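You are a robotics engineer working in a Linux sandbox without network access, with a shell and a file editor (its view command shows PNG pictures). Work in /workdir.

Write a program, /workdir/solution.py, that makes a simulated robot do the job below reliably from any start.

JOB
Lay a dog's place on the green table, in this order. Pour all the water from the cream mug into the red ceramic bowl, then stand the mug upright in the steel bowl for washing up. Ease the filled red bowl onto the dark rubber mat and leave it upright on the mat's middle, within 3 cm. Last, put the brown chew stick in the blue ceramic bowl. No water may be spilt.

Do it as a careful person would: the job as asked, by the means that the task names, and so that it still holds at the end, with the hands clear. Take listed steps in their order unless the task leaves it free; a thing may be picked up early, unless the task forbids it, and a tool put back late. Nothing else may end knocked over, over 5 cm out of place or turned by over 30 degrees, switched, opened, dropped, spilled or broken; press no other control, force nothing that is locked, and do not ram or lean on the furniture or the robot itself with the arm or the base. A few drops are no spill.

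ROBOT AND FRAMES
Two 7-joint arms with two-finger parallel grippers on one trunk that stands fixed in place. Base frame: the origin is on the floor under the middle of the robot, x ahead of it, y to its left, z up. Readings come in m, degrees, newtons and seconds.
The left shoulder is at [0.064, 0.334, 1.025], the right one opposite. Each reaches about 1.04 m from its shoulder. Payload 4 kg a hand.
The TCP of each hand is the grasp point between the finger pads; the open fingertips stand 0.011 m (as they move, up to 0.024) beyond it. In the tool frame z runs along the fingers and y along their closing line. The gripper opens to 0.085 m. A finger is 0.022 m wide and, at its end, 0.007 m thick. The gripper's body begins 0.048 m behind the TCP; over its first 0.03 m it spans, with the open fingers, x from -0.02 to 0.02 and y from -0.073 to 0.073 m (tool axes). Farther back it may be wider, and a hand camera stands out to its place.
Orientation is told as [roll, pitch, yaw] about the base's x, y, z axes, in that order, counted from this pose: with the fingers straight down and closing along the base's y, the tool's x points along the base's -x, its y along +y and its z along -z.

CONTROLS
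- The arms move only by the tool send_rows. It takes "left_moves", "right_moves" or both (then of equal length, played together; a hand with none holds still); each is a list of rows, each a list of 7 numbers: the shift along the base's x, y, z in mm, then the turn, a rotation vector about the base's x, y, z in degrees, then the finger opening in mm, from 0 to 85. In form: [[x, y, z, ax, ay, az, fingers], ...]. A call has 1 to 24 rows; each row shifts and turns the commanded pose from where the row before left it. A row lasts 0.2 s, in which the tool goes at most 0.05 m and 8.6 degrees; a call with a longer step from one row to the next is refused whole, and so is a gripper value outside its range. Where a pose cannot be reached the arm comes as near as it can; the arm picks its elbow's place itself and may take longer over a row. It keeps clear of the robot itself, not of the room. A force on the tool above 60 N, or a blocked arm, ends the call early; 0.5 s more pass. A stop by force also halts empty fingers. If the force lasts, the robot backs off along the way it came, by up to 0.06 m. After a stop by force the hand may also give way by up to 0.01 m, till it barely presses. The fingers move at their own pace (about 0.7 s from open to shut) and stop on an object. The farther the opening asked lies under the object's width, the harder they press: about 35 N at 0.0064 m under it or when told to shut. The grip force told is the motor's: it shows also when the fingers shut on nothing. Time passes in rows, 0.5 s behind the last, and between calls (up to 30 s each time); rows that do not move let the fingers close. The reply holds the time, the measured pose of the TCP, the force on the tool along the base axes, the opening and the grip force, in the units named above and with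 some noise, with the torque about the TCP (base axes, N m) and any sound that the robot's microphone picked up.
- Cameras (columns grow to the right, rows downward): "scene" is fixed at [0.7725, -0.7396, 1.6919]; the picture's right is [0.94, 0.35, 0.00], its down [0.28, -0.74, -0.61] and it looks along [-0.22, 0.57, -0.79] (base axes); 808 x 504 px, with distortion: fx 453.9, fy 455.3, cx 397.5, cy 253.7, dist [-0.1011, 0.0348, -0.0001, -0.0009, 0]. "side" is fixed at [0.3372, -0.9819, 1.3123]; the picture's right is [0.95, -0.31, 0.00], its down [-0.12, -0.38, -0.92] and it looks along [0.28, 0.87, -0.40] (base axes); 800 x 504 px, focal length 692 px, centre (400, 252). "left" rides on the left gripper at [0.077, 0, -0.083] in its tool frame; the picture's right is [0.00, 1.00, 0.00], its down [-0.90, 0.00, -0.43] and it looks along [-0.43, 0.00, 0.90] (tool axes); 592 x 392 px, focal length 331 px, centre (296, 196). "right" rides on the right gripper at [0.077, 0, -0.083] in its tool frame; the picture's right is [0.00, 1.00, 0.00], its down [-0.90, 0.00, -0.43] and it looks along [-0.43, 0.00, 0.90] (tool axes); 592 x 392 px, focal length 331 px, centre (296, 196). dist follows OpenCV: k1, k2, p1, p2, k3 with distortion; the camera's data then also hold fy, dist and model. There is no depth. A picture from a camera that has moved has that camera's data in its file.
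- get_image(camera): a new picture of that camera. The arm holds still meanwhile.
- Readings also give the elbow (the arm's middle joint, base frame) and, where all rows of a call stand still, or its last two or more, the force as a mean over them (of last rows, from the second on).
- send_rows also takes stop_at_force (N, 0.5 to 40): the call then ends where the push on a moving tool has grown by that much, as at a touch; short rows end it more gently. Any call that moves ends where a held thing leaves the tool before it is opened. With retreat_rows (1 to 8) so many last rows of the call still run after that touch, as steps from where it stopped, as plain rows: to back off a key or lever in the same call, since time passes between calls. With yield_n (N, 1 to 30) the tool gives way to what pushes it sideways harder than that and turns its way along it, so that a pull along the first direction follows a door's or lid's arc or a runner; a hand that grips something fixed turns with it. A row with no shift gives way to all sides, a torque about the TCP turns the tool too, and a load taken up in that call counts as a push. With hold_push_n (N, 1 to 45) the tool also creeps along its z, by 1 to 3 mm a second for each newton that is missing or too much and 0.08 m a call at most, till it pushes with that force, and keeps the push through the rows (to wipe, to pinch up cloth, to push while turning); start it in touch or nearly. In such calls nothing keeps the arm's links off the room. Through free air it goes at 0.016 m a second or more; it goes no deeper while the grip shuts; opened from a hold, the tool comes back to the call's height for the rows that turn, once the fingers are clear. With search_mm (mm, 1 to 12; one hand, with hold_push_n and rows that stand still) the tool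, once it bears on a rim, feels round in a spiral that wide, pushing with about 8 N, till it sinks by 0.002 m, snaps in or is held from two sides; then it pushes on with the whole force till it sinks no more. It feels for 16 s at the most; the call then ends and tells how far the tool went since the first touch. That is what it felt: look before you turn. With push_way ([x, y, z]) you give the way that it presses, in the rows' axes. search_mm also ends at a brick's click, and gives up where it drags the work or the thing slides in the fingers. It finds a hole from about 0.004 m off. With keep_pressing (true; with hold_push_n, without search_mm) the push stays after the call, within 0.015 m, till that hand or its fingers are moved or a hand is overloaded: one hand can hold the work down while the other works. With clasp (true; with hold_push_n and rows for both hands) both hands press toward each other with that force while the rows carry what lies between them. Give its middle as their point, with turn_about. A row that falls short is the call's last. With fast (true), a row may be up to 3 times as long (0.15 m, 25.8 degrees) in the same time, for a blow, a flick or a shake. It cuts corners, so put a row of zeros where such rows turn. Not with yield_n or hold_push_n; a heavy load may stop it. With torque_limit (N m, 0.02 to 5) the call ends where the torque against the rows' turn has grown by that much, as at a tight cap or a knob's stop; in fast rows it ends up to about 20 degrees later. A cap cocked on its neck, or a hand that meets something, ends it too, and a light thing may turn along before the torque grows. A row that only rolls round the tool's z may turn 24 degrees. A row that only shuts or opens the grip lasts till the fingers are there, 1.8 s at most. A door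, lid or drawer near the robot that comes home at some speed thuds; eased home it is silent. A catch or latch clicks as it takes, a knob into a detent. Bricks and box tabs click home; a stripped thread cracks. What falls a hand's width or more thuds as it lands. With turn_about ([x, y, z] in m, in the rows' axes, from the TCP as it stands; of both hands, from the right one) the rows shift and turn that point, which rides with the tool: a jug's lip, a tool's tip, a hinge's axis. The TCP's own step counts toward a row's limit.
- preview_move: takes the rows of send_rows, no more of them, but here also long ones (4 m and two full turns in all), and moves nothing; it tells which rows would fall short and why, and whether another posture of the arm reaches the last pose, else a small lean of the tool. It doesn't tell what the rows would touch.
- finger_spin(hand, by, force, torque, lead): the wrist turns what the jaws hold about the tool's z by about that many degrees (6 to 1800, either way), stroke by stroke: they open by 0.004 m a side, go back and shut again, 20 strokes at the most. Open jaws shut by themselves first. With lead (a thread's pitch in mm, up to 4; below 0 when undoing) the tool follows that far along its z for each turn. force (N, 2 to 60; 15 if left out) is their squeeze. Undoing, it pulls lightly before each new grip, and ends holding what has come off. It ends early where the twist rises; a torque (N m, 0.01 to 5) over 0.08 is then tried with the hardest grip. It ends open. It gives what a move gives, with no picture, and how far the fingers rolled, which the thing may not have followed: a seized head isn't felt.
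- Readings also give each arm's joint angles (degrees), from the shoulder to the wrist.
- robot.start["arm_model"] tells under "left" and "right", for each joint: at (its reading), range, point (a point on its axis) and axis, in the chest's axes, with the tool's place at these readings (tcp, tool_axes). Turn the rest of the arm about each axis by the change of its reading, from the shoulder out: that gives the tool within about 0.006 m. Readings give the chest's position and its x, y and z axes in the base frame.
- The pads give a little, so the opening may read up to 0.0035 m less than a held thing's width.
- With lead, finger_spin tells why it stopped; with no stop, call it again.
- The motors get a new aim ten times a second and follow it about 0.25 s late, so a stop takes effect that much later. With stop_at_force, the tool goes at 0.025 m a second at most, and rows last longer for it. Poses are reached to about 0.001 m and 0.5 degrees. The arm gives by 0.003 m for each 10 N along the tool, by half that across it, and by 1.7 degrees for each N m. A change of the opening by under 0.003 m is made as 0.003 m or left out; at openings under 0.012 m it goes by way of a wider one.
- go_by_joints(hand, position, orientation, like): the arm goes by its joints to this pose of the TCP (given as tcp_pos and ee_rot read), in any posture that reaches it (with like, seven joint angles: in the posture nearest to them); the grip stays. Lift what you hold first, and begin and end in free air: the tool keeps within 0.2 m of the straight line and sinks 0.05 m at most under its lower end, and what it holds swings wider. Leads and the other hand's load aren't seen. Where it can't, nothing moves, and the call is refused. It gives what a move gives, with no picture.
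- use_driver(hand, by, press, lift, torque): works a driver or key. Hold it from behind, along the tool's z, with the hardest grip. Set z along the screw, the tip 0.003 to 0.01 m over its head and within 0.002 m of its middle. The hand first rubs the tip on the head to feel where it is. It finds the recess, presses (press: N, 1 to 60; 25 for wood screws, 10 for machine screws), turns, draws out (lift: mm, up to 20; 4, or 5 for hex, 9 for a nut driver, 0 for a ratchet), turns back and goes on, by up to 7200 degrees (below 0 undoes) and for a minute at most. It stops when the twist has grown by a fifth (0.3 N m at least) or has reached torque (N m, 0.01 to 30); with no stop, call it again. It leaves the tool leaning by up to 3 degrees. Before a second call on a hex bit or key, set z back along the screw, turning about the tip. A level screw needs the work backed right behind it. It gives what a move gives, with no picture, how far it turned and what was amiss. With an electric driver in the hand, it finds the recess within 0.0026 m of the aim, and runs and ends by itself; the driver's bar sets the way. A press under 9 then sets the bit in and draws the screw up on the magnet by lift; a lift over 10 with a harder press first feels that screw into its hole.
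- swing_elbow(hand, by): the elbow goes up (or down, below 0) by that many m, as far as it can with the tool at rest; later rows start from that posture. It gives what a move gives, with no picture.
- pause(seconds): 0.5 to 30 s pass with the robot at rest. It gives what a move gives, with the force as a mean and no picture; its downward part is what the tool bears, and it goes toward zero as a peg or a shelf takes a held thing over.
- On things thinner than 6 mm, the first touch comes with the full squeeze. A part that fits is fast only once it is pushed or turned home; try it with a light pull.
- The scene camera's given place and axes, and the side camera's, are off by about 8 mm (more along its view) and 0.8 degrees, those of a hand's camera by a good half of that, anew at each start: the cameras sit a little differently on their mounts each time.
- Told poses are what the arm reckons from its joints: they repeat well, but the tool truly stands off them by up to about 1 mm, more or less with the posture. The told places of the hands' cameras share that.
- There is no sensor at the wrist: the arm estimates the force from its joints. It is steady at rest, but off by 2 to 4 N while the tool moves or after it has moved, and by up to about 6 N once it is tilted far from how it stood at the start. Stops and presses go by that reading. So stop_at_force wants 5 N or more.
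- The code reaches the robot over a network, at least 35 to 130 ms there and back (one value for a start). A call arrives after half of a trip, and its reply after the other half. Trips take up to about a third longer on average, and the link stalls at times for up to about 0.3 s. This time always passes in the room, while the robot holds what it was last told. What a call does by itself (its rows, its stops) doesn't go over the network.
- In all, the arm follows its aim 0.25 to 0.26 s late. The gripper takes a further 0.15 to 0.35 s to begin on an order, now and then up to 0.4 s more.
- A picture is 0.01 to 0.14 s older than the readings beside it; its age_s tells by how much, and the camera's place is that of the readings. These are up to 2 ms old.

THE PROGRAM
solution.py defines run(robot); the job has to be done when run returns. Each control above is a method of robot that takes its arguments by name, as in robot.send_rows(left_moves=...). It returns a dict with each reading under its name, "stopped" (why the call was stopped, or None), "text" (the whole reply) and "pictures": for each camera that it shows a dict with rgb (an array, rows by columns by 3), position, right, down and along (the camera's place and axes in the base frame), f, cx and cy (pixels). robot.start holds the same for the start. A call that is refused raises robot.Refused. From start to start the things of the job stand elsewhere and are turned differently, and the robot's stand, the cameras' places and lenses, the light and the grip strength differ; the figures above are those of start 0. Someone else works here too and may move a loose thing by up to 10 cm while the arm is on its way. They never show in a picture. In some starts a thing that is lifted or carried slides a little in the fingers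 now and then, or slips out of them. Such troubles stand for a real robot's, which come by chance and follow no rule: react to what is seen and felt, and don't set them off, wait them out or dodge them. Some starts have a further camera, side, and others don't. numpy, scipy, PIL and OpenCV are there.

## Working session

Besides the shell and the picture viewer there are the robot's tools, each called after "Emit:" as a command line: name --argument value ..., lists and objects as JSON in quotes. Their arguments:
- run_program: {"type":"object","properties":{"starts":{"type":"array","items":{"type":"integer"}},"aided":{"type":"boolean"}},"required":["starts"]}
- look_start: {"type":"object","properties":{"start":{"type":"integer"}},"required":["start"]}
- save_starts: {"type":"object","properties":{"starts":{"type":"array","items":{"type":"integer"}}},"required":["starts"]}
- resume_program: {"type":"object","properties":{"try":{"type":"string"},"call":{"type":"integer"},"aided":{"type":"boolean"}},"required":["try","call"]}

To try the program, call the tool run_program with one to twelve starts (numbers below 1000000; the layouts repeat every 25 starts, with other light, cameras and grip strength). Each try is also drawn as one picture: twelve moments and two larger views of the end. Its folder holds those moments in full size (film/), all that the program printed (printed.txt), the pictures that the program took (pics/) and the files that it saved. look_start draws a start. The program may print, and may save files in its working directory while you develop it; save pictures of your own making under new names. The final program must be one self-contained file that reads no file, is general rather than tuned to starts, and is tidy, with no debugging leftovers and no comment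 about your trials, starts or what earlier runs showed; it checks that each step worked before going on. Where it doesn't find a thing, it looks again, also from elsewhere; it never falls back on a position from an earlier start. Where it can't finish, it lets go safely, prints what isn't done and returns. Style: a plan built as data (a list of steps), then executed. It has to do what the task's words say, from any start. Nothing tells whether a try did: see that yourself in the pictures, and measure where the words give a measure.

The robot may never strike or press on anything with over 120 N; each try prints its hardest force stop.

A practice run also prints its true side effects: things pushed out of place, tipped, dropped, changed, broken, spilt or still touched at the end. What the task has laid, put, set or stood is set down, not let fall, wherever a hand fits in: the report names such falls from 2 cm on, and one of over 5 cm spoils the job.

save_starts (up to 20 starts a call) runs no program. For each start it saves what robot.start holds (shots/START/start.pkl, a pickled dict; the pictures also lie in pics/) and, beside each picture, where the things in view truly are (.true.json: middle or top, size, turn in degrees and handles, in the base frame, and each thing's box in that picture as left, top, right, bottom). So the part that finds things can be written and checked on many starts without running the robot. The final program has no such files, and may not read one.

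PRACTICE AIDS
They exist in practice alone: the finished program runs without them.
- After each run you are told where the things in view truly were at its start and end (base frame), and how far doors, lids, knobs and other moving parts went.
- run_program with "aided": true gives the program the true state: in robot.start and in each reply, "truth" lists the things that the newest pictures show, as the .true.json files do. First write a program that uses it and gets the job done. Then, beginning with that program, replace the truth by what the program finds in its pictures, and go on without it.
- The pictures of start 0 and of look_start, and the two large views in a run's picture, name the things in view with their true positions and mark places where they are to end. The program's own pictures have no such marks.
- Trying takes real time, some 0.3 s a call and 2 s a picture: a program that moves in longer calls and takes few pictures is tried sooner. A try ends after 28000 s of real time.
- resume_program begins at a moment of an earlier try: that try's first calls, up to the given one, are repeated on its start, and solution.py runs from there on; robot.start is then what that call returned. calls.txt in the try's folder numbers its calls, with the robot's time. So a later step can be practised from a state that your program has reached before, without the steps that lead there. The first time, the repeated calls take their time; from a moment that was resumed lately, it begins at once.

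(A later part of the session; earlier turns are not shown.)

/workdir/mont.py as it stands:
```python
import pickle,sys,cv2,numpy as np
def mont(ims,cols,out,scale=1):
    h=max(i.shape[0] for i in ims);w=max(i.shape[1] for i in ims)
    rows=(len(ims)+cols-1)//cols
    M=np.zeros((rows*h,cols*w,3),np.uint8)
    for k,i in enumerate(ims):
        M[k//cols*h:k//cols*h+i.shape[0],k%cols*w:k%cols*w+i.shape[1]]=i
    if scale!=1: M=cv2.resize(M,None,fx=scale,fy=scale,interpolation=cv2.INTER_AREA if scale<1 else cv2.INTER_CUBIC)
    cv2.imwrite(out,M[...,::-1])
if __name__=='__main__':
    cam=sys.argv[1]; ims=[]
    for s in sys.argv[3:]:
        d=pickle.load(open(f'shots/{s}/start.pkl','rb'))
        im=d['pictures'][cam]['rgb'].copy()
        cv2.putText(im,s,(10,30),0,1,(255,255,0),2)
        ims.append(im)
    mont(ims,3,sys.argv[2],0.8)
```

View /workdir/v/m1.png

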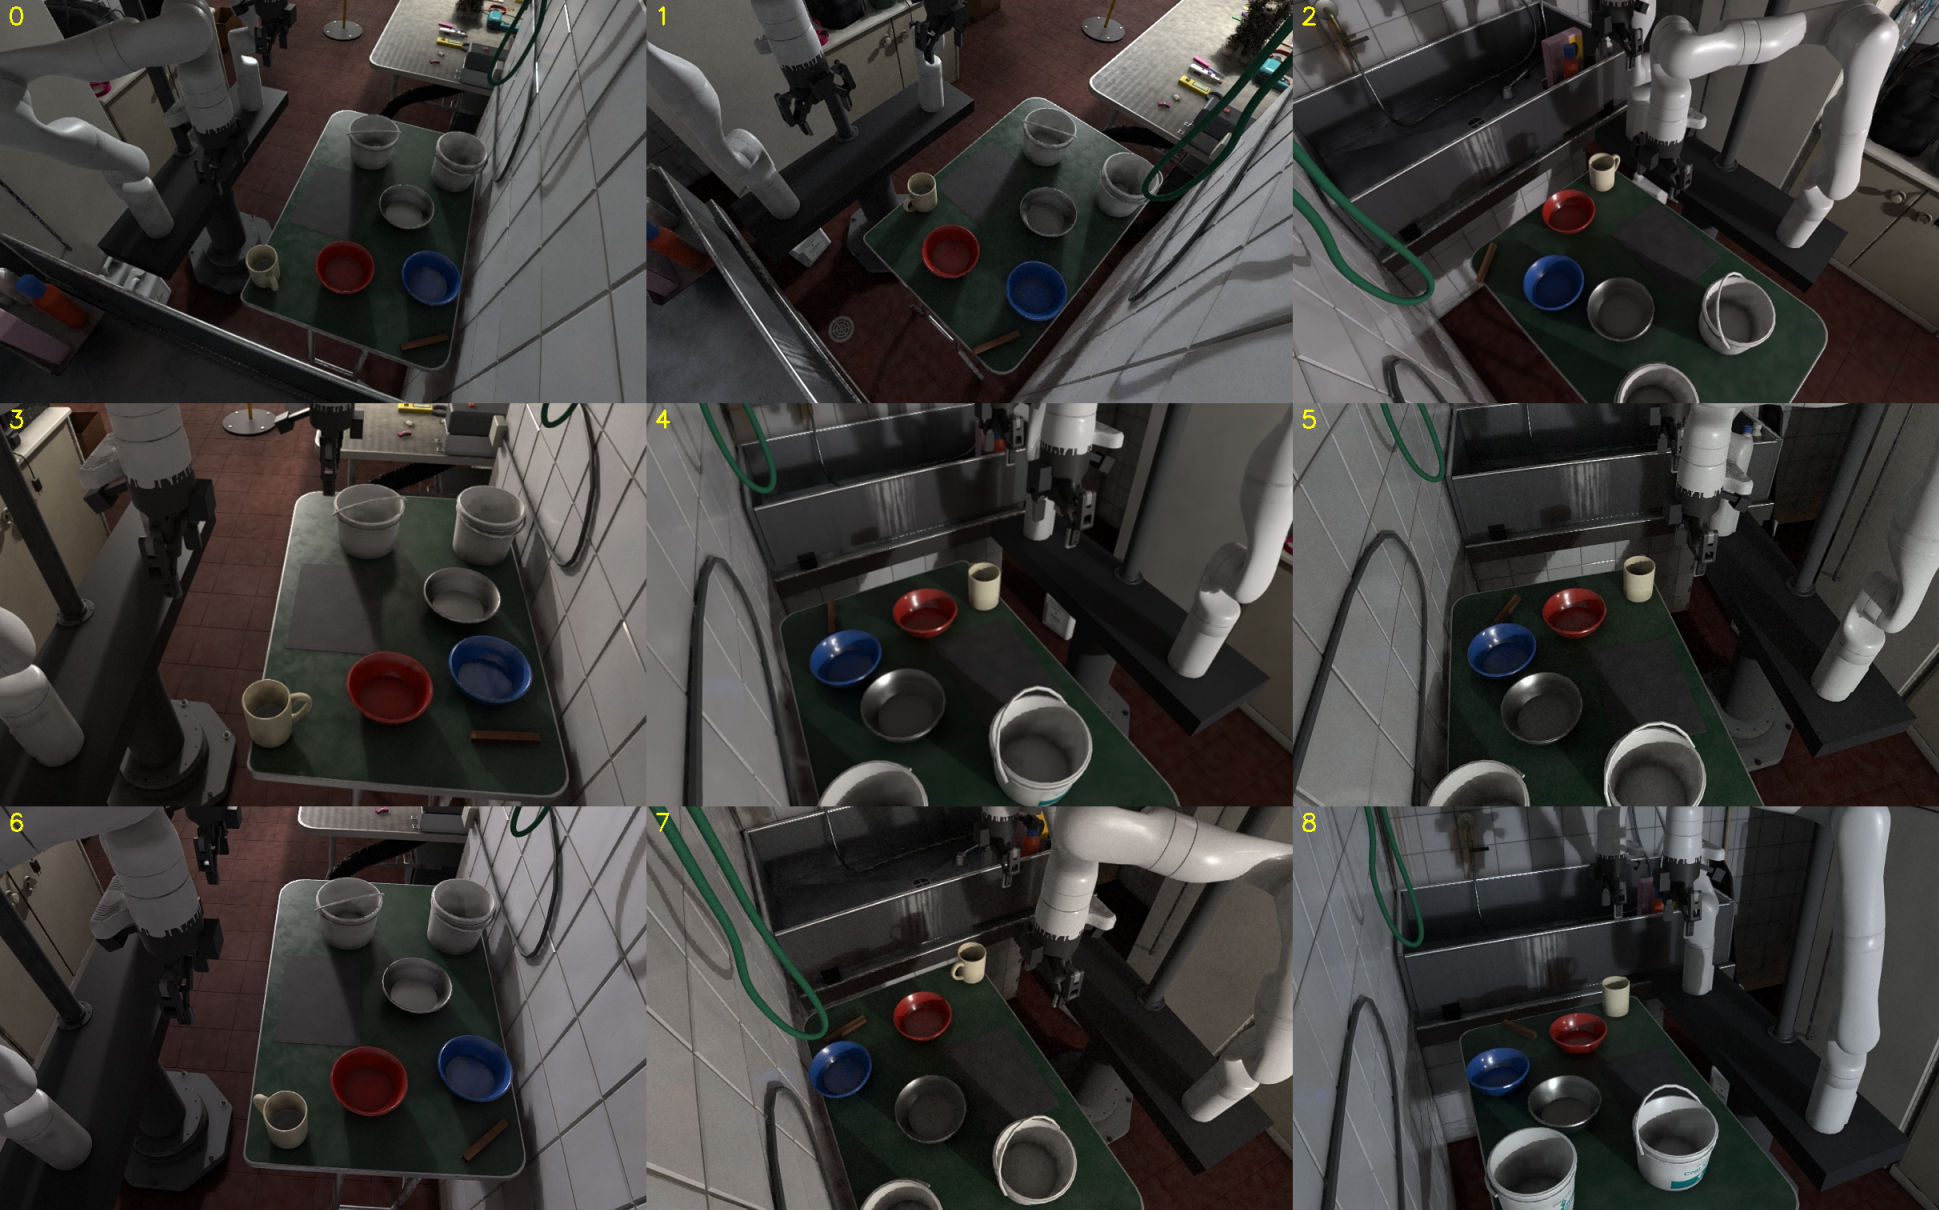

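View /workdir/v/m2.png

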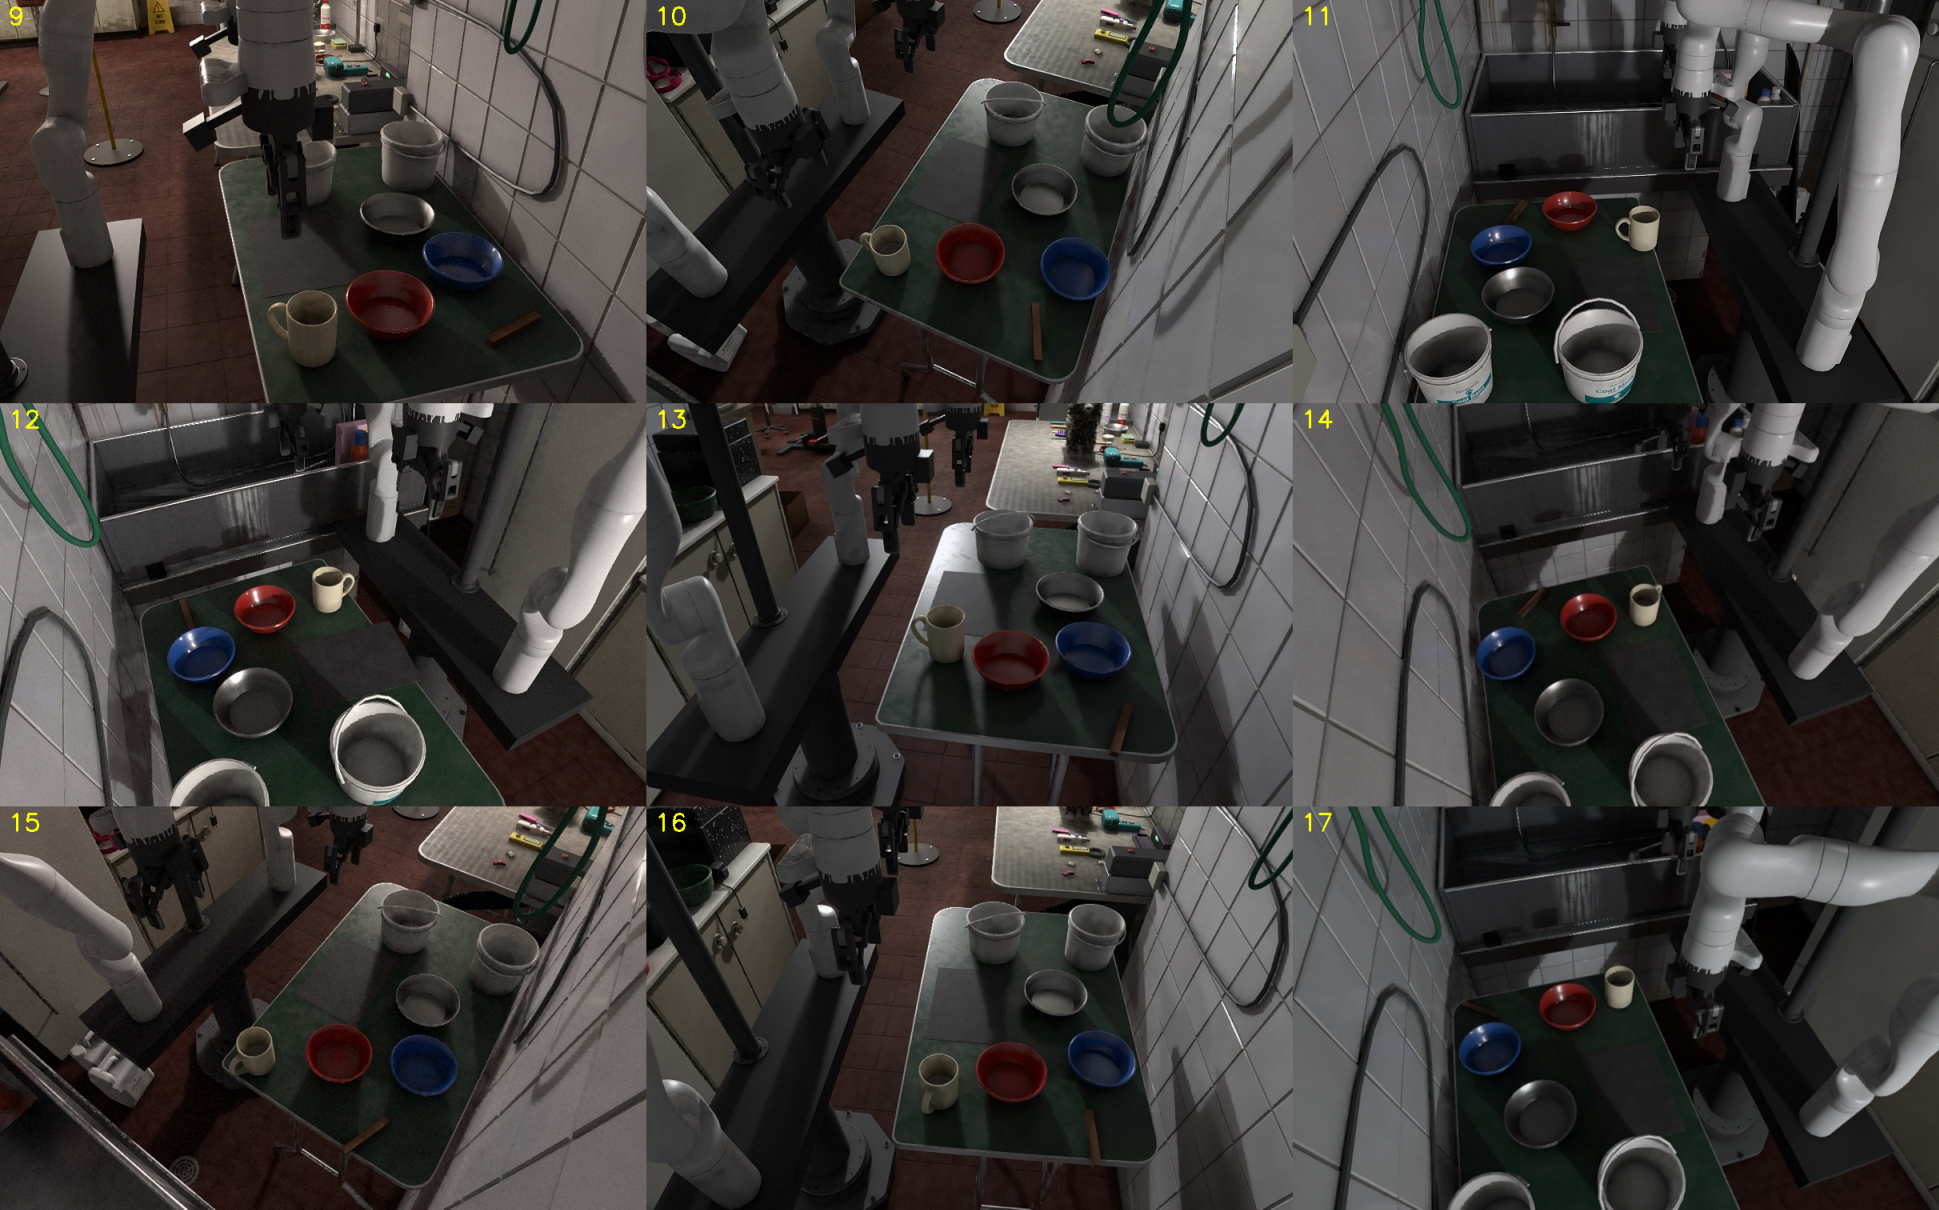

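```bash
cd /workdir; python3 mont.py right v/m1.png 0 1 2 3 4 5 6 7 8 9 10 11; python3 mont.py left v/m2.png 0 1 2 3 4 5 6 7 8 9 10 11; python3 - <<'E'
import pickle
for s in range(20):
    d=pickle.load(open(f'shots/{s}/start.pkl','rb'))
    print(s,[(c,p['rgb'].shape[:2],p['f'],p.get('dist') is not None) for c,p in d['pictures'].items()], d['pictures']['scene']['position'], d['right_joint angles'],d['left_joint angles'])
E
```

```text
0 [('scene', (504, 808), 453.9, True), ('right', (392, 592), 331.3, False), ('left', (392, 592), 331.3, False), ('side', (504, 800), 692.4, False)] [ 0.7725 -0.7396  1.6919] [115.8, -31.5, 77.4, 82.9, 31.6, 102.6, 147.2] [46.9, 25.4, -0.8, 40.2, 0.4, 114.2, 132.5]
1 [('scene', (504, 808), 433.7, True), ('right', (392, 592), 331.3, False), ('left', (392, 592), 331.3, False), ('side', (504, 800), 692.4, False)] [ 0.8754 -0.3355  1.7045] [27.3, 2.6, -3.4, 73.4, 0.2, 103.8, 149.1] [30.2, 4.0, -1.8, 73.0, 0.1, 103.0, 148.1]
2 [('scene', (504, 808), 459.6, True), ('right', (392, 592), 331.3, False), ('left', (392, 592), 331.3, False), ('side', (504, 800), 605.0, False)] [0.8977 0.3695 1.6911] [78.7, -5.2, 47.1, 77.6, 3.9, 106.0, 149.2] [31.7, 22.9, -3.6, 68.2, 1.3, 88.8, 144.9]
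3 [('scene', (504, 808), 629.0, True), ('right', (392, 592), 331.3, False), ('left', (392, 592), 331.3, False), ('side', (504, 800), 692.4, False)] [ 0.6021 -0.7229  1.5932] [119.9, -27.3, 70.9, 85.7, 26.5, 102.4, 135.0] [19.6, 35.2, -20.8, 50.0, 11.9, 96.4, 144.4]
4 [('scene', (504, 808), 503.9, True), ('right', (392, 592), 331.3, False), ('left', (392, 592), 331.3, False), ('side', (504, 800), 692.4, False)] [0.8186 0.6448 1.5031] [34.8, 8.1, -1.6, 77.2, 0.2, 94.7, 143.6] [8.1, 11.6, -18.3, 76.6, 3.6, 92.4, 154.2]
5 [('scene', (504, 808), 530.1, True), ('right', (392, 592), 331.3, False), ('left', (392, 592), 331.3, False), ('side', (504, 800), 692.4, False)] [0.6889 0.7621 1.5782] [38.5, 11.8, -1.1, 73.7, 0.2, 94.5, 140.5] [-20.3, 16.2, -54.7, 85.3, 13.2, 85.2, 145.6]
6 [('scene', (504, 808), 568.9, True), ('right', (392, 592), 331.3, False), ('left', (392, 592), 331.3, False), ('side', (504, 800), 664.9, False)] [ 0.5883 -0.6039  1.6596] [132.0, -18.4, 92.5, 79.8, 18.6, 98.9, 143.6] [35.6, 9.6, -2.3, 78.8, 0.4, 91.6, 142.1]
7 [('scene', (504, 808), 493.6, True), ('right', (392, 592), 331.3, False), ('left', (392, 592), 331.3, False), ('side', (504, 800), 692.4, False)] [0.7765 0.3979 1.697 ] [121.3, -27.4, 71.8, 85.4, 26.7, 102.4, 134.4] [25.9, 24.9, -15.9, 54.9, 6.8, 101.0, 140.9]
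8 [('scene', (504, 808), 629.0, True), ('right', (392, 592), 331.3, False), ('left', (392, 592), 331.3, False), ('side', (504, 800), 609.6, False)] [0.8372 0.9502 1.6195] [-40.5, 21.5, -82.3, 84.7, 21.3, 92.0, 139.5] [38.4, 12.2, -0.6, 64.8, 0.1, 103.0, 141.1]
9 [('scene', (504, 808), 629.0, True), ('right', (392, 592), 331.3, False), ('left', (392, 592), 331.3, False), ('side', (504, 800), 692.4, False)] [ 0.3529 -0.6523  1.4359] [-11.6, 15.4, -46.4, 76.8, 11.1, 92.4, 146.7] [7.8, 16.0, -25.9, 72.7, 7.0, 92.8, 147.8]
10 [('scene', (504, 808), 519.6, True), ('right', (392, 592), 331.3, False), ('left', (392, 592), 331.3, False), ('side', (504, 800), 692.4, False)] [ 0.8115 -0.4672  1.6408] [-14.9, 13.8, -47.6, 75.6, 10.4, 95.0, 149.1] [-14.6, 14.9, -48.7, 76.8, 11.1, 93.2, 147.5]
11 [('scene', (504, 808), 629.0, True), ('right', (392, 592), 331.3, False), ('left', (392, 592), 331.3, False), ('side', (504, 800), 604.7, False)] [0.635  0.9942 1.6687] [32.8, 1.0, 3.5, 76.6, 0.0, 102.4, 150.6] [35.8, 8.8, -1.2, 76.8, 0.2, 94.3, 143.1]
12 [('scene', (504, 808), 502.7, True), ('right', (392, 592), 331.3, False), ('left', (392, 592), 331.3, False), ('side', (504, 800), 692.4, False)] [0.7136 0.6326 1.5489] [-5.1, 13.2, -35.9, 74.5, 7.7, 94.6, 150.5] [23.2, 1.9, -6.5, 72.9, 0.1, 105.3, 150.3]
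13 [('scene', (504, 808), 544.0, True), ('right', (392, 592), 331.3, False), ('left', (392, 592), 331.3, False), ('side', (504, 800), 692.4, False)] [ 0.592  -0.8046  1.4332] [-41.2, 22.5, -85.0, 83.1, 22.5, 94.3, 138.4] [2.1, 19.1, -36.1, 78.0, 11.2, 86.5, 142.5]
14 [('scene', (504, 808), 468.5, True), ('right', (392, 592), 331.3, False), ('left', (392, 592), 331.3, False), ('side', (504, 800), 599.0, False)] [0.7172 0.6397 1.6934] [36.7, 9.9, -0.4, 68.8, 0.1, 101.3, 142.9] [28.1, 0.7, -0.6, 74.0, 0.0, 105.3, 151.5]
15 [('scene', (504, 808), 497.8, True), ('right', (392, 592), 331.3, False), ('left', (392, 592), 331.3, False), ('side', (504, 800), 667.8, False)] [ 0.8262 -0.5664  1.6515] [109.1, -19.7, 70.0, 75.2, 19.8, 110.6, 147.0] [16.1, 21.2, -22.8, 72.7, 8.1, 87.7, 142.2]
16 [('scene', (504, 808), 518.6, True), ('right', (392, 592), 331.3, False), ('left', (392, 592), 331.3, False), ('side', (504, 800), 614.2, False)] [ 0.5278 -0.5813  1.5746] [30.6, 6.4, -4.1, 72.1, 0.4, 101.5, 145.4] [28.2, 2.6, -2.8, 75.6, 0.2, 101.7, 149.0]
17 [('scene', (504, 808), 488.8, True), ('right', (392, 592), 331.3, False), ('left', (392, 592), 331.3, False), ('side', (504, 800), 610.7, False)] [0.6877 0.5472 1.6777] [28.1, 1.2, -1.3, 75.3, 0.0, 103.5, 150.6] [-6.0, 14.8, -38.8, 79.1, 9.1, 89.3, 148.0]
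18 [('scene', (504, 808), 537.4, True), ('right', (392, 592), 331.3, False), ('left', (392, 592), 331.3, False), ('side', (504, 800), 692.4, False)] [0.7201 0.6304 1.426 ] [-48.7, 21.4, -90.4, 82.9, 21.7, 96.6, 140.9] [7.1, 19.8, -31.7, 76.0, 10.3, 87.0, 142.2]
19 [('scene', (504, 808), 549.4, True), ('right', (392, 592), 331.3, False), ('left', (392, 592), 331.3, False), ('side', (504, 800), 655.3, False)] [0.9164 0.7239 1.4392] [-35.9, 22.1, -79.4, 83.8, 21.8, 91.8, 138.0] [27.3, 2.4, -3.0, 73.0, 0.1, 104.8, 149.6]
```

View /workdir/v/m1.png

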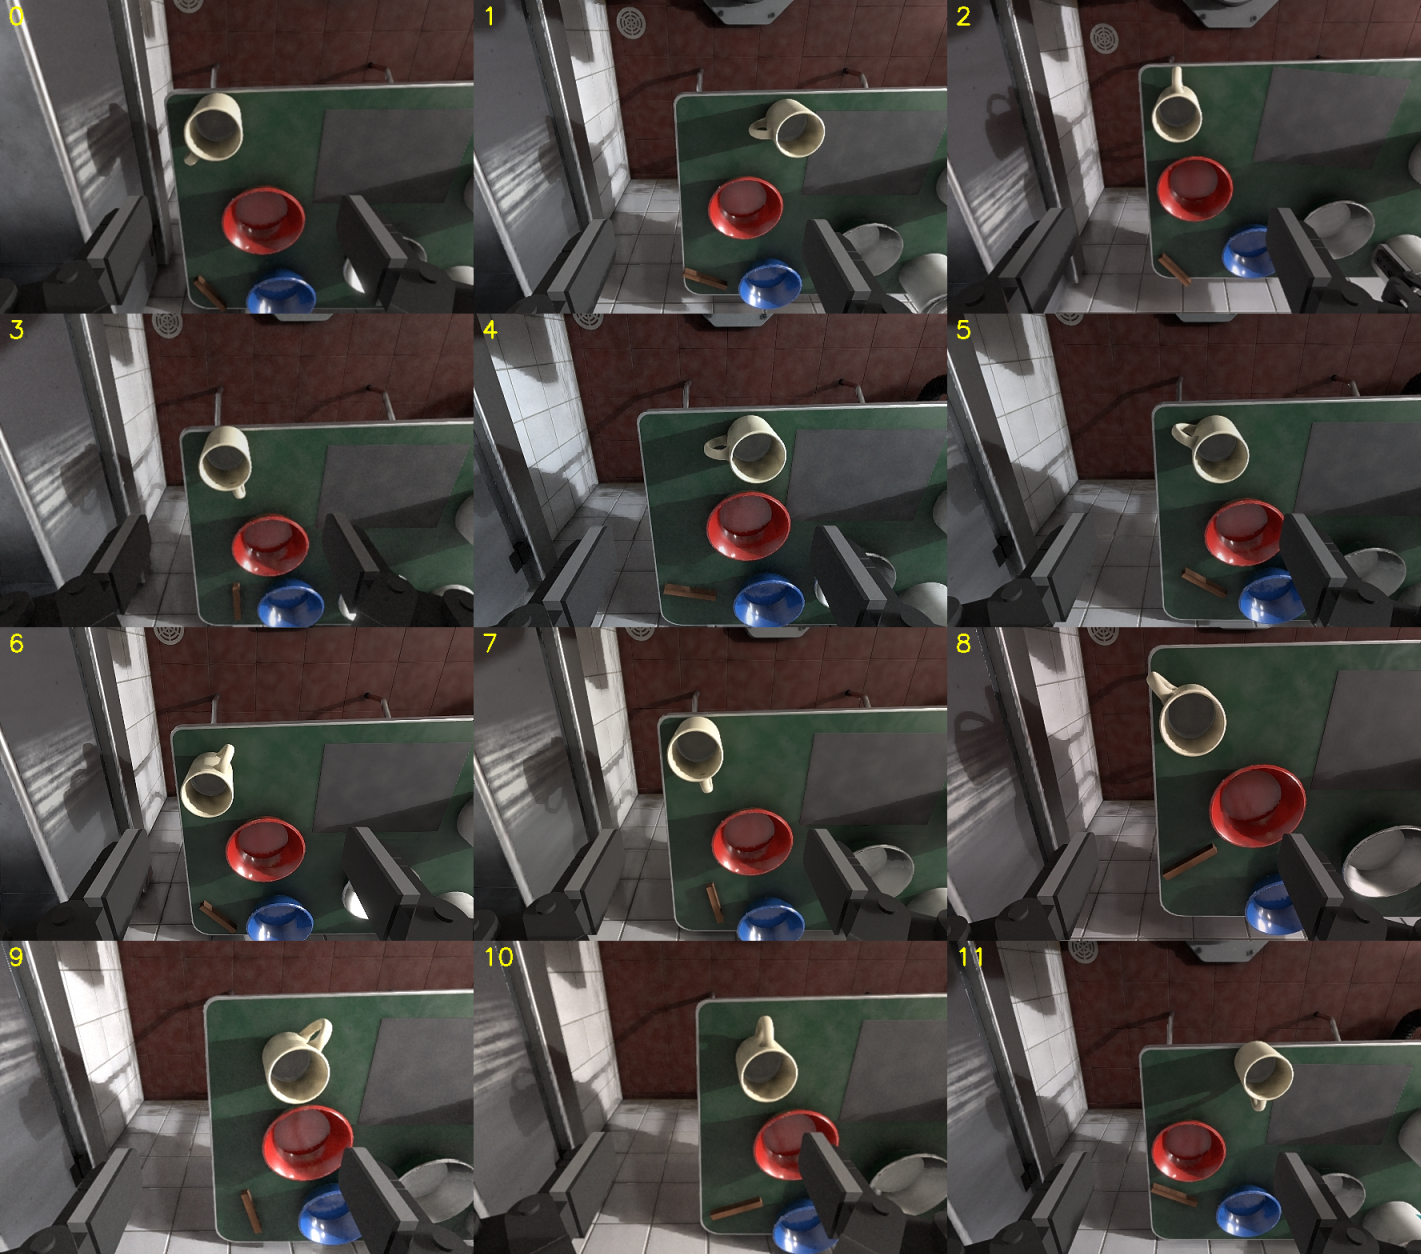

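View /workdir/v/m2.png

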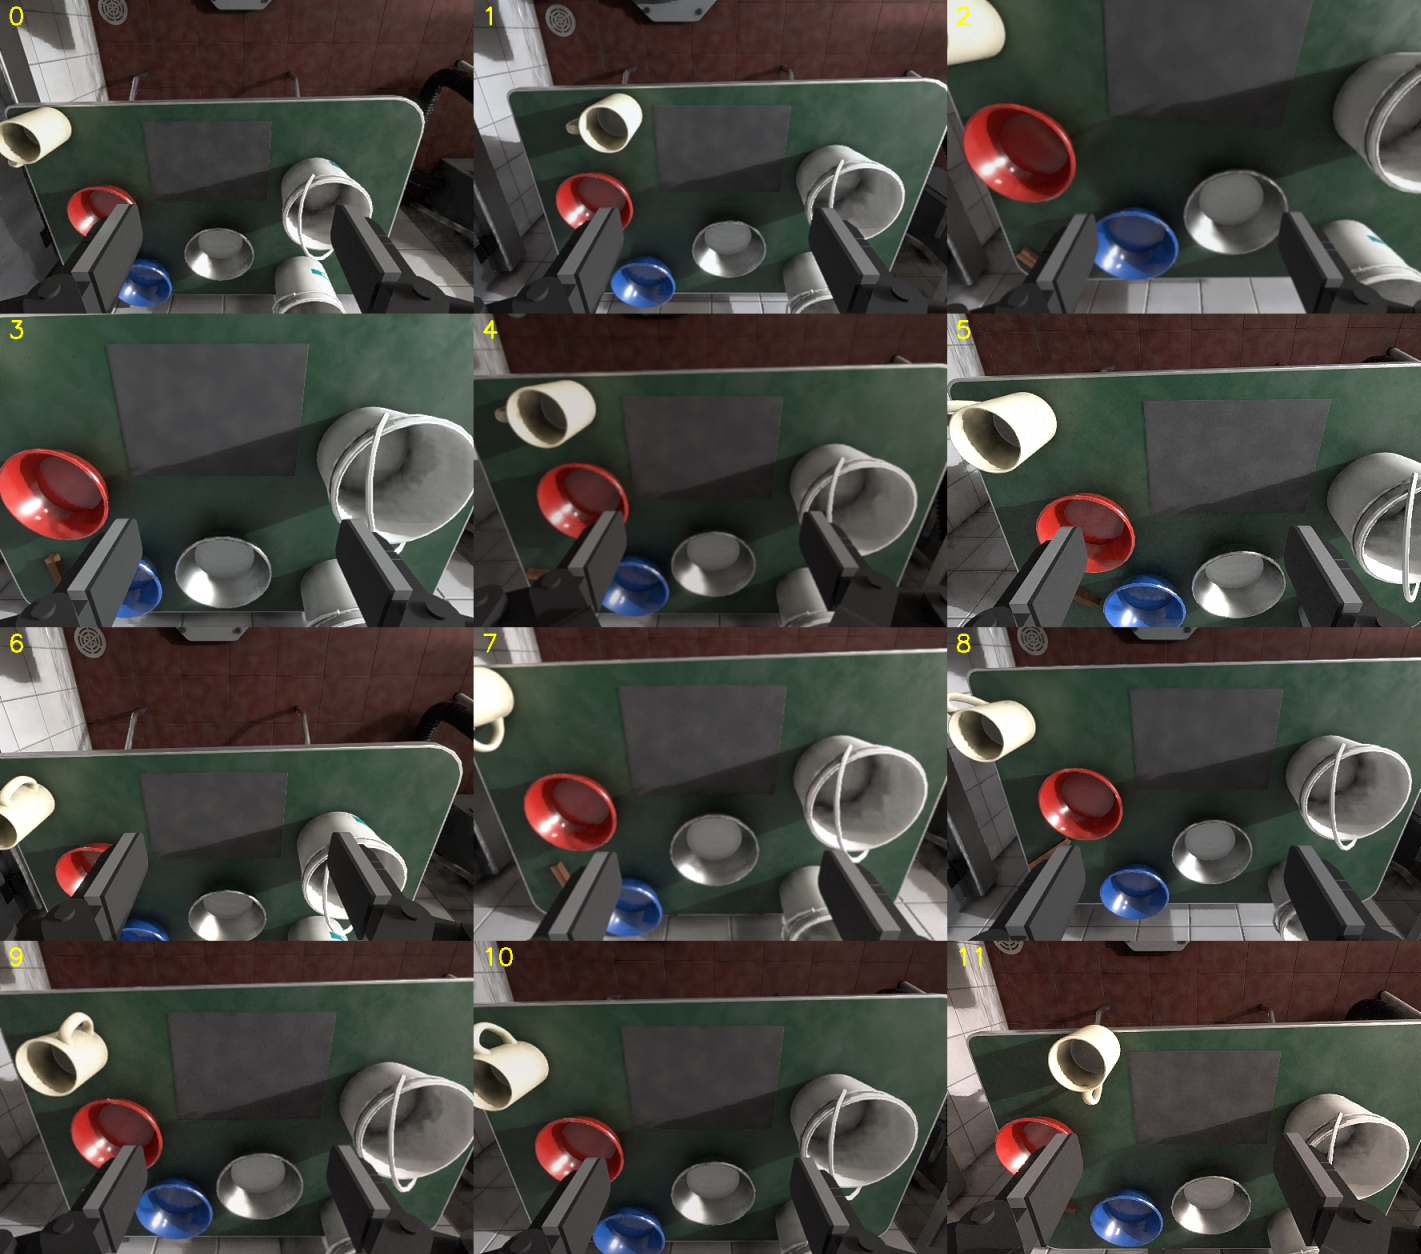

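```bash
cd /workdir; mkdir -p dev; cat > dev/base.py <<'E'
import numpy as np, pickle, cv2
from scipy.spatial.transform import Rotation as Rot
R0=np.diag([-1.,1,-1])
def Rz(d): return Rot.from_euler('z',d,degrees=True).as_matrix()
def Ry(d): return Rot.from_euler('y',d,degrees=True).as_matrix()
def Rx(d): return Rot.from_euler('x',d,degrees=True).as_matrix()
def toolR(az,lean,spin=0):
    # fingers lean by `lean` from straight down toward azimuth az; spin=0: camera on the under side
    return Rz(az)@Ry(-lean)@R0@Rz(spin)
class Bot:
    def __init__(s,robot):
        s.r=robot; s.last=dict(robot.start); s.grip={'left':85,'right':85}; s.log=[]; s.n=0
    def upd(s,rep,tag=''):
        s.last.update({k:v for k,v in rep.items()})
        s.log.append((tag,{k:v for k,v in rep.items() if k!='arm_model'}))
        return rep
    def pose(s,h):
        return np.array(s.last[h+'_tcp_pos']), Rot.from_euler('xyz',s.last[h+'_ee_rot'],degrees=True).as_matrix()@R0
    def rows(s,h,path):
        p,R=s.pose(h); out=[]
        for q,Q in path:
            out.append([*((q-p)*1000),*Rot.from_matrix(Q@R.T).as_rotvec(degrees=True),s.grip[h]]); p,R=q,Q
        return [[float(x) for x in r] for r in out]
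    def line(s,p,R,q,Q,step=0.04,turn=7):
        rv=Rot.from_matrix(Q@R.T).as_rotvec()
        n=max(1,int(np.ceil(max(np.linalg.norm(q-p)/step,np.degrees(np.linalg.norm(rv))/turn))))
        return [(p+(q-p)*k/n,Rot.from_rotvec(rv*k/n).as_matrix()@R) for k in range(1,n+1)]
    def follow(s,h,path,**kw):
        for i in range(0,len(path),24):
            rep=s.upd(s.r.send_rows(**{h+'_moves':s.rows(h,path[i:i+24])},**kw),'move')
            if rep['stopped']: print('STOPPED',rep['stopped']); break
        p,R=s.pose(h); q,Q=path[-1]
        print(h,'t',s.last['t'],'err',np.round((p-q)*1000,1),round(np.degrees(Rot.from_matrix(Q@R.T).magnitude()),1),'J',s.last[h+'_joint angles'],'E',s.last[h+'_elbow'],'F',s.last[h+'_wrist_force'],s.last[h+'_moment'],s.last[h+'_opening'],s.last[h+'_gripper_force'])
        return rep
    def move(s,h,q,Q=None,step=0.04,turn=7,**kw):
        p,R=s.pose(h)
        return s.follow(h,s.line(p,R,np.array(q,float),R if Q is None else Q,step,turn),**kw)
    def fingers(s,h,w):
        s.grip[h]=w
        rep=s.upd(s.r.send_rows(**{h+'_moves':[[0,0,0,0,0,0,w]]*3}),'grip')
        print('grip',h,rep[h+'_opening'],rep[h+'_gripper_force'],rep[h+'_wrist_force']); return rep
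    def look(s,c,tag=''):
        return s.upd(s.r.get_image(camera=c),'look '+c+' '+tag)
    def joints(s,h,p,R,like=None):
        kw={} if like is None else {'like':[float(x) for x in like]}
        rep=s.upd(s.r.go_by_joints(hand=h,position=[float(x) for x in p],orientation=[float(x) for x in Rot.from_matrix(R@R0).as_euler('xyz',degrees=True)],**kw),'joints')
        print('joints',h,rep['t'],rep[h+'_joint angles'],rep[h+'_elbow'],rep['stopped']); return rep
    def save(s):
        pickle.dump(s.log,open('log.pkl','wb'))
def truth(rep,name):
    return [t for t in rep['truth'] if t['name']==name]
E
cat > dev/e1.py <<'E'
def run(robot):
    b=Bot(robot)
    print([k for k in robot.start]); print(robot.start['truth'])
    print([m for m in dir(robot) if not m.startswith('_')])
    try:
        rep=b.move('right',[0.45,-0.39,1.05],toolR(0,0))
        print(rep['text']); print(rep.keys(), list(rep.get('pictures',{})))
        rep=b.look('right'); print(rep['text']); print(rep.keys())
        print(robot.preview_move(right_moves=[[500,0,0,0,0,0,85]]))
        print(robot.preview_move(right_moves=[[100,0,0,0,0,90,85]]))
        b.move('right',[0.48,-0.39,1.0],toolR(0,0)); b.look('right')
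        b.move('right',[0.67,-0.305,0.98],toolR(0,0)); b.look('right')
        b.move('right',[0.67,-0.305,0.98],toolR(0,0,90)); b.look('right')
        b.move('right',[0.67,-0.305,0.98],toolR(0,0,170)); b.look('right')
        b.move('right',[0.67,-0.305,0.98],toolR(0,25,180)); b.look('right')
        b.move('right',[0.8,-0.35,0.98],toolR(0,30,180)); b.look('right')
        b.move('right',[0.72,-0.1,0.98],toolR(20,30,180)); b.look('right')
        b.move('right',[0.72,-0.1,1.0],toolR(20,75,180)); b.look('right')
        b.look('scene'); b.look('side')
    finally:
        b.save()
E
cat dev/base.py dev/e1.py > solution.py
```

```text
(no output)
```

Emit:
run_program --starts '[0]' --aided true

```text
start 0: the program ran to its end; ended at 21 s after 22 calls; force stops 0; side effects: none; picture: runs/002_start0/film.png
truly, at the start (base frame, m): mug middle [0.488, -0.396, 0.847], turned -39.0 degrees; dog bowl middle [0.67, -0.305, 0.822], turned 180.0 degrees; dog bowl middle [0.78, -0.055, 0.824], turned 180.0 degrees; counter mat middle [0.56, -0.075, 0.801], turned -90.0 degrees; chew stick middle [0.912, -0.417, 0.807], turned -149.0 degrees; dog bowl middle [0.891, -0.257, 0.822], turned 70.0 degrees; coat mask pail handle middle [0.629, 0.12, 0.937], turned to 42.3 degrees (shut -100.0, open 100.0); bath front flap middle [0.378, -0.591, 0.801], turned to -0.0 degrees (shut 0.0, open 88.0)
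truly, at the end (base frame, m): mug middle [0.488, -0.396, 0.847], turned -39.0 degrees; dog bowl middle [0.67, -0.305, 0.822], turned 180.0 degrees; dog bowl middle [0.78, -0.055, 0.824], turned 180.0 degrees; counter mat middle [0.56, -0.075, 0.801], turned -90.0 degrees; chew stick middle [0.912, -0.417, 0.807], turned -149.0 degrees; dog bowl middle [0.891, -0.257, 0.822], turned 70.0 degrees; coat mask pail handle middle [0.629, 0.12, 0.937], turned to 42.3 degrees (shut -100.0, open 100.0); folding grooming table middle [0.698, -0.055, 0.4], turned 180.0 degrees; coat balm pail handle middle [0.921, 0.109, 0.904], turned to 100.0 degrees (shut -100.0, open 100.0); coat mask pail middle [0.615, 0.155, 0.856], turned -158.0 degrees; coat balm pail middle [0.895, 0.155, 0.865], turned -150.0 degrees
truly, parts that move: coat mask pail handle turns from -100 (shut) to 100 (open) degrees: 42.3 at the start, 42.3 to 42.3 on the way, 42.3 at the end; bath front flap turns from 0 (shut) to 88 (open) degrees: -0 at the start, -0 to -0 on the way, -0 at the end; coat balm pail handle turns from -100 (shut) to 100 (open) degrees: 100 at the start, 100 to 100 on the way, 100 at the end
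'handles': [[0.53, -0.43, 0.855]]}, {'name': 'dog bowl', 'centre': [0.67, -0.305, 0.822], 'size': [0.15, 0.15, 0.046], 'yaw': 180.0, 'tilt': 0, 'foot_top_z': [0.799, 0.845]}, {'name': 'dog bowl', 'centre': [0.78, -0.055, 0.824], 'size': [0.16, 0.16, 0.049], 'yaw': 180.0, 'tilt': 0, 'foot_top_z': [0.799, 0.848]}, {'name': 'counter mat', 'centre': [0.56, -0.075, 0.801], 'size': [0.26, 0.19, 0.002], 'yaw': -90.0, 'tilt': 0, 'foot_top_z': [0.8, 0.802]}, {'name': 'chew stick', 'centre': [0.912, -0.417, 0.807], 'size': [0.12, 0.016, 0.016], 'yaw': -149.0, 'tilt': 0, 'foot_top_z': [0.799, 0.815]}, {'name': 'dog bowl', 'centre': [0.891, -0.257, 0.822], 'size': [0.15, 0.15, 0.046], 'yaw': 70.0, 'tilt': 0, 'foot_top_z': [0.799, 0.845]}, {'name': 'bath front flap', 'centre': [0.378, -0.591, 0.801], 'handles': [[0.05, -0.591, 0.91]], 'moves': 'turns', 'axis': [-1.0, 0.0, 0.0], 'pivot': [1.0, -0.58, 0.686], 'now': -0.0, 'shut_open': [0.0, 88.0]}, {'name': 'coat mask pail handle', 'centre': [0.629, 0.12, 0.937], 'handles': [[0.637, 0.1, 0.961]], 'moves': 'turns', 'axis': [0.93, 0.37, 0.0], 'pivot': [0.615, 0.155, 0.895], 'now': 42.3, 'shut_open': [-100.0, 100.0]}], 'pictures': {}}
right t 2.4 err [0.2 0.  0.6] 0.0 J [121.9, -44.9, 90.8, 94.7, 45.1, 86.1, 145.3] E [0.2249, -0.5721, 1.327] F [-1.8, 0.0, -0.3] [0.07, -0.26, -0.04] 0.0851 0.0
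right t 5.0 err [ 0.1 -0.6  1.3] 0.1 J [157.6, -58.9, 106.5, 52.5, 55.9, 96.9, 152.3] E [0.3952, -0.454, 1.2471] F [-0.3, -0.4, -1.2] [0.08, -0.03, 0.04] 0.0851 0.1
right t 8.9 err [-0.4  0.4 -0.8] 0.2 J [159.9, -54.0, 121.0, 52.7, 43.9, 91.4, 67.3] E [0.382, -0.4321, 1.276] F [-0.8, -1.0, 1.6] [0.11, -0.17, -0.02] 0.0851 0.0
right t 11.9 err [-0.2 -0.2  0. ] 0.1 J [163.8, -50.0, 136.1, 52.1, 32.0, 87.7, -7.0] E [0.371, -0.403, 1.299] F [-2.1, -1.6, -0.6] [0.2, -0.35, 0.03] 0.0851 0.1
right t 13.3 err [-0.7 -0.7 -0.1] 0.4 J [154.7, -32.6, 138.9, 89.2, 35.3, 44.0, -28.0] E [0.2689, -0.41, 1.3821] F [-1.1, 2.7, -0.3] [-0.3, -0.17, -0.11] 0.0851 0.0
right t 14.8 err [0.6 0.6 0.4] 0.5 J [157.5, -47.7, 139.0, 64.0, 38.9, 49.7, -18.5] E [0.3511, -0.4329, 1.3109] F [-3.0, 1.2, 1.4] [-0.01, -0.19, -0.07] 0.0851 0.0
right t 16.8 err [ 0.   0.2 -0.3] 0.2 J [172.9, -43.1, 134.4, 76.1, 44.1, 45.3, -26.2] E [0.3441, -0.3491, 1.3349] F [-1.2, 0.9, 2.2] [-0.07, -0.05, -0.04] 0.0851 0.0
right t 20.4 err [ 0.  -0.4 -0.1] 0.3 J [156.7, -56.4, 117.7, 116.8, 164.2, 54.9, -124.6] E [0.385, -0.454, 1.2622] F [-0.9, 2.2, 3.3] [-0.06, 0.38, -0.44] 0.0851 0.0
```

```bash
cd /workdir; ls -R runs/002_start0 | head -60; cut -c1-900 runs/002_start0/printed.txt | head -90; cat runs/002_start0/calls.txt
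```

```text
runs/002_start0:
calls.txt
film
film.png
log.pkl
pics
printed.txt
solution.py

runs/002_start0/film:
00_0s.png
01_0s.png
02_9s.png
03_9s.png
04_15s.png
05_15s.png
06_20s.png
07_20s.png
08_20s.png
09_20s.png
10_21s.png
11_21s.png

runs/002_start0/pics:
000_left.json
000_left.png
000_right.json
000_right.png
000_scene.json
000_scene.png
000_side.json
000_side.png
002_right.json
002_right.png
006_right.json
006_right.png
008_right.json
008_right.png
011_right.json
011_right.png
013_right.json
013_right.png
015_right.json
015_right.png
018_right.json
018_right.png
020_right.json
020_right.png
023_right.json
023_right.png
024_scene.json
024_scene.png
025_side.json
025_side.png
['stopped', 'text', 't', 'left_tcp_pos', 'left_ee_rot', 'left_wrist_force', 'left_moment', 'left_opening', 'left_gripper_force', 'left_joint angles', 'left_elbow', 'right_tcp_pos', 'right_ee_rot', 'right_wrist_force', 'right_moment', 'right_opening', 'right_gripper_force', 'right_joint angles', 'right_elbow', 'chest position', 'chest axes', 'truth', 'pictures', 'arm_model']
[{'name': 'mug', 'centre': [0.488, -0.396, 0.847], 'size': [0.116, 0.078, 0.095], 'yaw': -39.0, 'tilt': 0, 'foot_top_z': [0.799, 0.894], 'handles': [[0.53, -0.43, 0.855]]}, {'name': 'dog bowl', 'centre': [0.67, -0.305, 0.822], 'size': [0.15, 0.15, 0.046], 'yaw': 180.0, 'tilt': 0, 'foot_top_z': [0.799, 0.845]}, {'name': 'dog bowl', 'centre': [0.78, -0.055, 0.824], 'size': [0.16, 0.16, 0.049], 'yaw': 180.0, 'tilt': 0, 'foot_top_z': [0.799, 0.848]}, {'name': 'counter mat', 'centre': [0.56, -0.075, 0.801], 'size': [0.26, 0.19, 0.002], 'yaw': -90.0, 'tilt': 0, 'foot_top_z': [0.8, 0.802]}, {'name': 'chew stick', 'centre': [0.912, -0.417, 0.807], 'size': [0.12, 0.016, 0.016], 'yaw': -149.0, 'tilt': 0, 'foot_top_z': [0.799, 0.815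]}, {'name': 'dog bowl', 'centre': [0.891, -0.257, 0.822], 'size': [0.15, 0.15, 0.046], 'yaw': 70.0, 'tilt': 0, 'foot_top_z': [0.799, 0.845]}, {'name': 'coat mask pail h
['Refused', 'start']
right t 1.2 err [ 0.   0.2 -0.9] 0.1 J [116.5, -40.8, 84.1, 93.4, 40.5, 91.3, 146.7] E [0.1909, -0.567, 1.347] F [-3.0, -0.3, -0.8] [0.06, -0.38, 0.06] 0.0851 0.0
t: 1.2
left_tcp_pos: [0.3761, -0.0148, 1.2253]
left_ee_rot: [-0.1, -0.1, 0.0]
left_wrist_force: [0.2, 0.0, 0.4]
left_moment: [0.0, 0.15, 0.02]
left_opening: 0.0851
left_gripper_force: 0.1
left_joint angles: [46.9, 25.5, -0.8, 40.1, 0.4, 114.2, 132.5]
left_elbow: [0.1871, 0.202, 1.405]
right_tcp_pos: [0.45, -0.3898, 1.0491]
right_ee_rot: [0.0, 0.1, 0.0]
right_wrist_force: [-3.0, -0.3, -0.8]
right_moment: [0.06, -0.38, 0.06]
right_opening: 0.0851
right_gripper_force: 0.0
right_joint angles: [116.5, -40.8, 84.1, 93.4, 40.5, 91.3, 146.7]
right_elbow: [0.1909, -0.567, 1.347]
right joints allow a turn about the tool's z of: [360.0, -50.0]
chest position: [-0.0, -0.0, 1.0248]
chest axes: [[1.0, 0.0, 0.0], [0.0, 1.0, 0.0], [0.0, 0.0, 1.0]]
dict_keys(['stopped', 'text', 't', 'left_tcp_pos', 'left_ee_rot', 'left_wrist_force', 'left_moment', 'left_opening', 'left_gripper_force', 'left_joint angles', 'left_elbow', 'right_tcp_pos', 'right_ee_rot', 'right_wrist_force', 'right_moment', 'right_opening', 'right_gripper_force', 'right_joint angles', 'right_elbow', "right joints allow a turn about the tool's z of", 'chest position', 'chest axes', 'truth', 'pictures']) []
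taken
dict_keys(['stopped', 'text', 'taken', 'truth', 'pictures'])
{'stopped': None, 'text': 'right hand would fall short: row 1 (row 1: joint 7 at its end (1 is at the shoulder); short by 0.246 m and 0.0 degrees; no clear posture reaches the last pose from here)', 'right hand would fall short': 'row 1 (row 1: joint 7 at its end (1 is at the shoulder); short by 0.246 m and 0.0 degrees; no clear posture reaches the last pose from here)', 'truth': [{'name': 'mug', 'centre': [0.488, -0.396, 0.847], 'size': [0.116, 0.078, 0.095], 'yaw': -39.0, 'tilt': 0, 'foot_top_z': [0.799, 0.894], 'handles': [[0.53, -0.43, 0.855]]}, {'name': 'dog bowl', 'centre': [0.67, -0.305, 0.822], 'size': [0.15, 0.15, 0.046], 'yaw': 180.0, 'tilt': 0, 'foot_top_z': [0.799, 0.845]}, {'name': 'dog bowl', 'centre': [0.78, -0.055, 0.824], 'size': [0.16, 0.16, 0.049], 'yaw': 180.0, 'tilt': 0, 'foot_top_z': [0.799, 0.848]}, {'name': 'counter mat', 'centre': [0.56, -0.075, 0.801], 'size': [
{'stopped': None, 'text': 'right hand would fall short: row 1 (row 1: joint 6, 7 at its end (1 is at the shoulder); short by 0.051 m and 45.0 degrees; another posture of the arm reaches the last pose)', 'right hand would fall short': 'row 1 (row 1: joint 6, 7 at its end (1 is at the shoulder); short by 0.051 m and 45.0 degrees; another posture of the arm reaches the last pose)', 'truth': [{'name': 'mug', 'centre': [0.488, -0.396, 0.847], 'size': [0.116, 0.078, 0.095], 'yaw': -39.0, 'tilt': 0, 'foot_top_z': [0.799, 0.894], 'handles': [[0.53, -0.43, 0.855]]}, {'name': 'dog bowl', 'centre': [0.67, -0.305, 0.822], 'size': [0.15, 0.15, 0.046], 'yaw': 180.0, 'tilt': 0, 'foot_top_z': [0.799, 0.845]}, {'name': 'dog bowl', 'centre': [0.78, -0.055, 0.824], 'size': [0.16, 0.16, 0.049], 'yaw': 180.0, 'tilt': 0, 'foot_top_z': [0.799,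 0.848]}, {'name': 'counter mat', 'centre': [0.56, -0.075, 0.801], '
right t 2.4 err [0.2 0.  0.6] 0.0 J [121.9, -44.9, 90.8, 94.7, 45.1, 86.1, 145.3] E [0.2249, -0.5721, 1.327] F [-1.8, 0.0, -0.3] [0.07, -0.26, -0.04] 0.0851 0.0
right t 5.0 err [ 0.1 -0.6  1.3] 0.1 J [157.6, -58.9, 106.5, 52.5, 55.9, 96.9, 152.3] E [0.3952, -0.454, 1.2471] F [-0.3, -0.4, -1.2] [0.08, -0.03, 0.04] 0.0851 0.1
right t 8.9 err [-0.4  0.4 -0.8] 0.2 J [159.9, -54.0, 121.0, 52.7, 43.9, 91.4, 67.3] E [0.382, -0.4321, 1.276] F [-0.8, -1.0, 1.6] [0.11, -0.17, -0.02] 0.0851 0.0
right t 11.9 err [-0.2 -0.2  0. ] 0.1 J [163.8, -50.0, 136.1, 52.1, 32.0, 87.7, -7.0] E [0.371, -0.403, 1.299] F [-2.1, -1.6, -0.6] [0.2, -0.35, 0.03] 0.0851 0.1
right t 13.3 err [-0.7 -0.7 -0.1] 0.4 J [154.7, -32.6, 138.9, 89.2, 35.3, 44.0, -28.0] E [0.2689, -0.41, 1.3821] F [-1.1, 2.7, -0.3] [-0.3, -0.17, -0.11] 0.0851 0.0
right t 14.8 err [0.6 0.6 0.4] 0.5 J [157.5, -47.7, 139.0, 64.0, 38.9, 49.7, -18.5] E [0.3511, -0.4329, 1.3109] F [-3.0, 1.2, 1.4] [-0.01, -0.19, -0.07] 0.0851 0.0
right t 16.8 err [ 0.   0.2 -0.3] 0.2 J [172.9, -43.1, 134.4, 76.1, 44.1, 45.3, -26.2] E [0.3441, -0.3491, 1.3349] F [-1.2, 0.9, 2.2] [-0.07, -0.05, -0.04] 0.0851 0.0
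right t 20.4 err [ 0.  -0.4 -0.1] 0.3 J [156.7, -56.4, 117.7, 116.8, 164.2, 54.9, -124.6] E [0.385, -0.454, 1.2622] F [-0.9, 2.2, 3.3] [-0.06, 0.38, -0.44] 0.0851 0.0
1 1.2 s send_rows
2 1.2 s get_image
3 1.3 s preview_move
4 1.3 s preview_move
5 2.4 s send_rows
6 2.4 s get_image
7 5.0 s send_rows
8 5.0 s get_image
9 8.9 s send_rows
10 8.9 s get_image
11 11.9 s send_rows
12 11.9 s get_image
13 13.3 s send_rows
14 13.3 s get_image
15 14.8 s send_rows
16 14.8 s get_image
17 16.8 s send_rows
18 16.8 s get_image
19 20.4 s send_rows
20 20.4 s get_image
21 20.5 s get_image
22 20.6 s get_image
```

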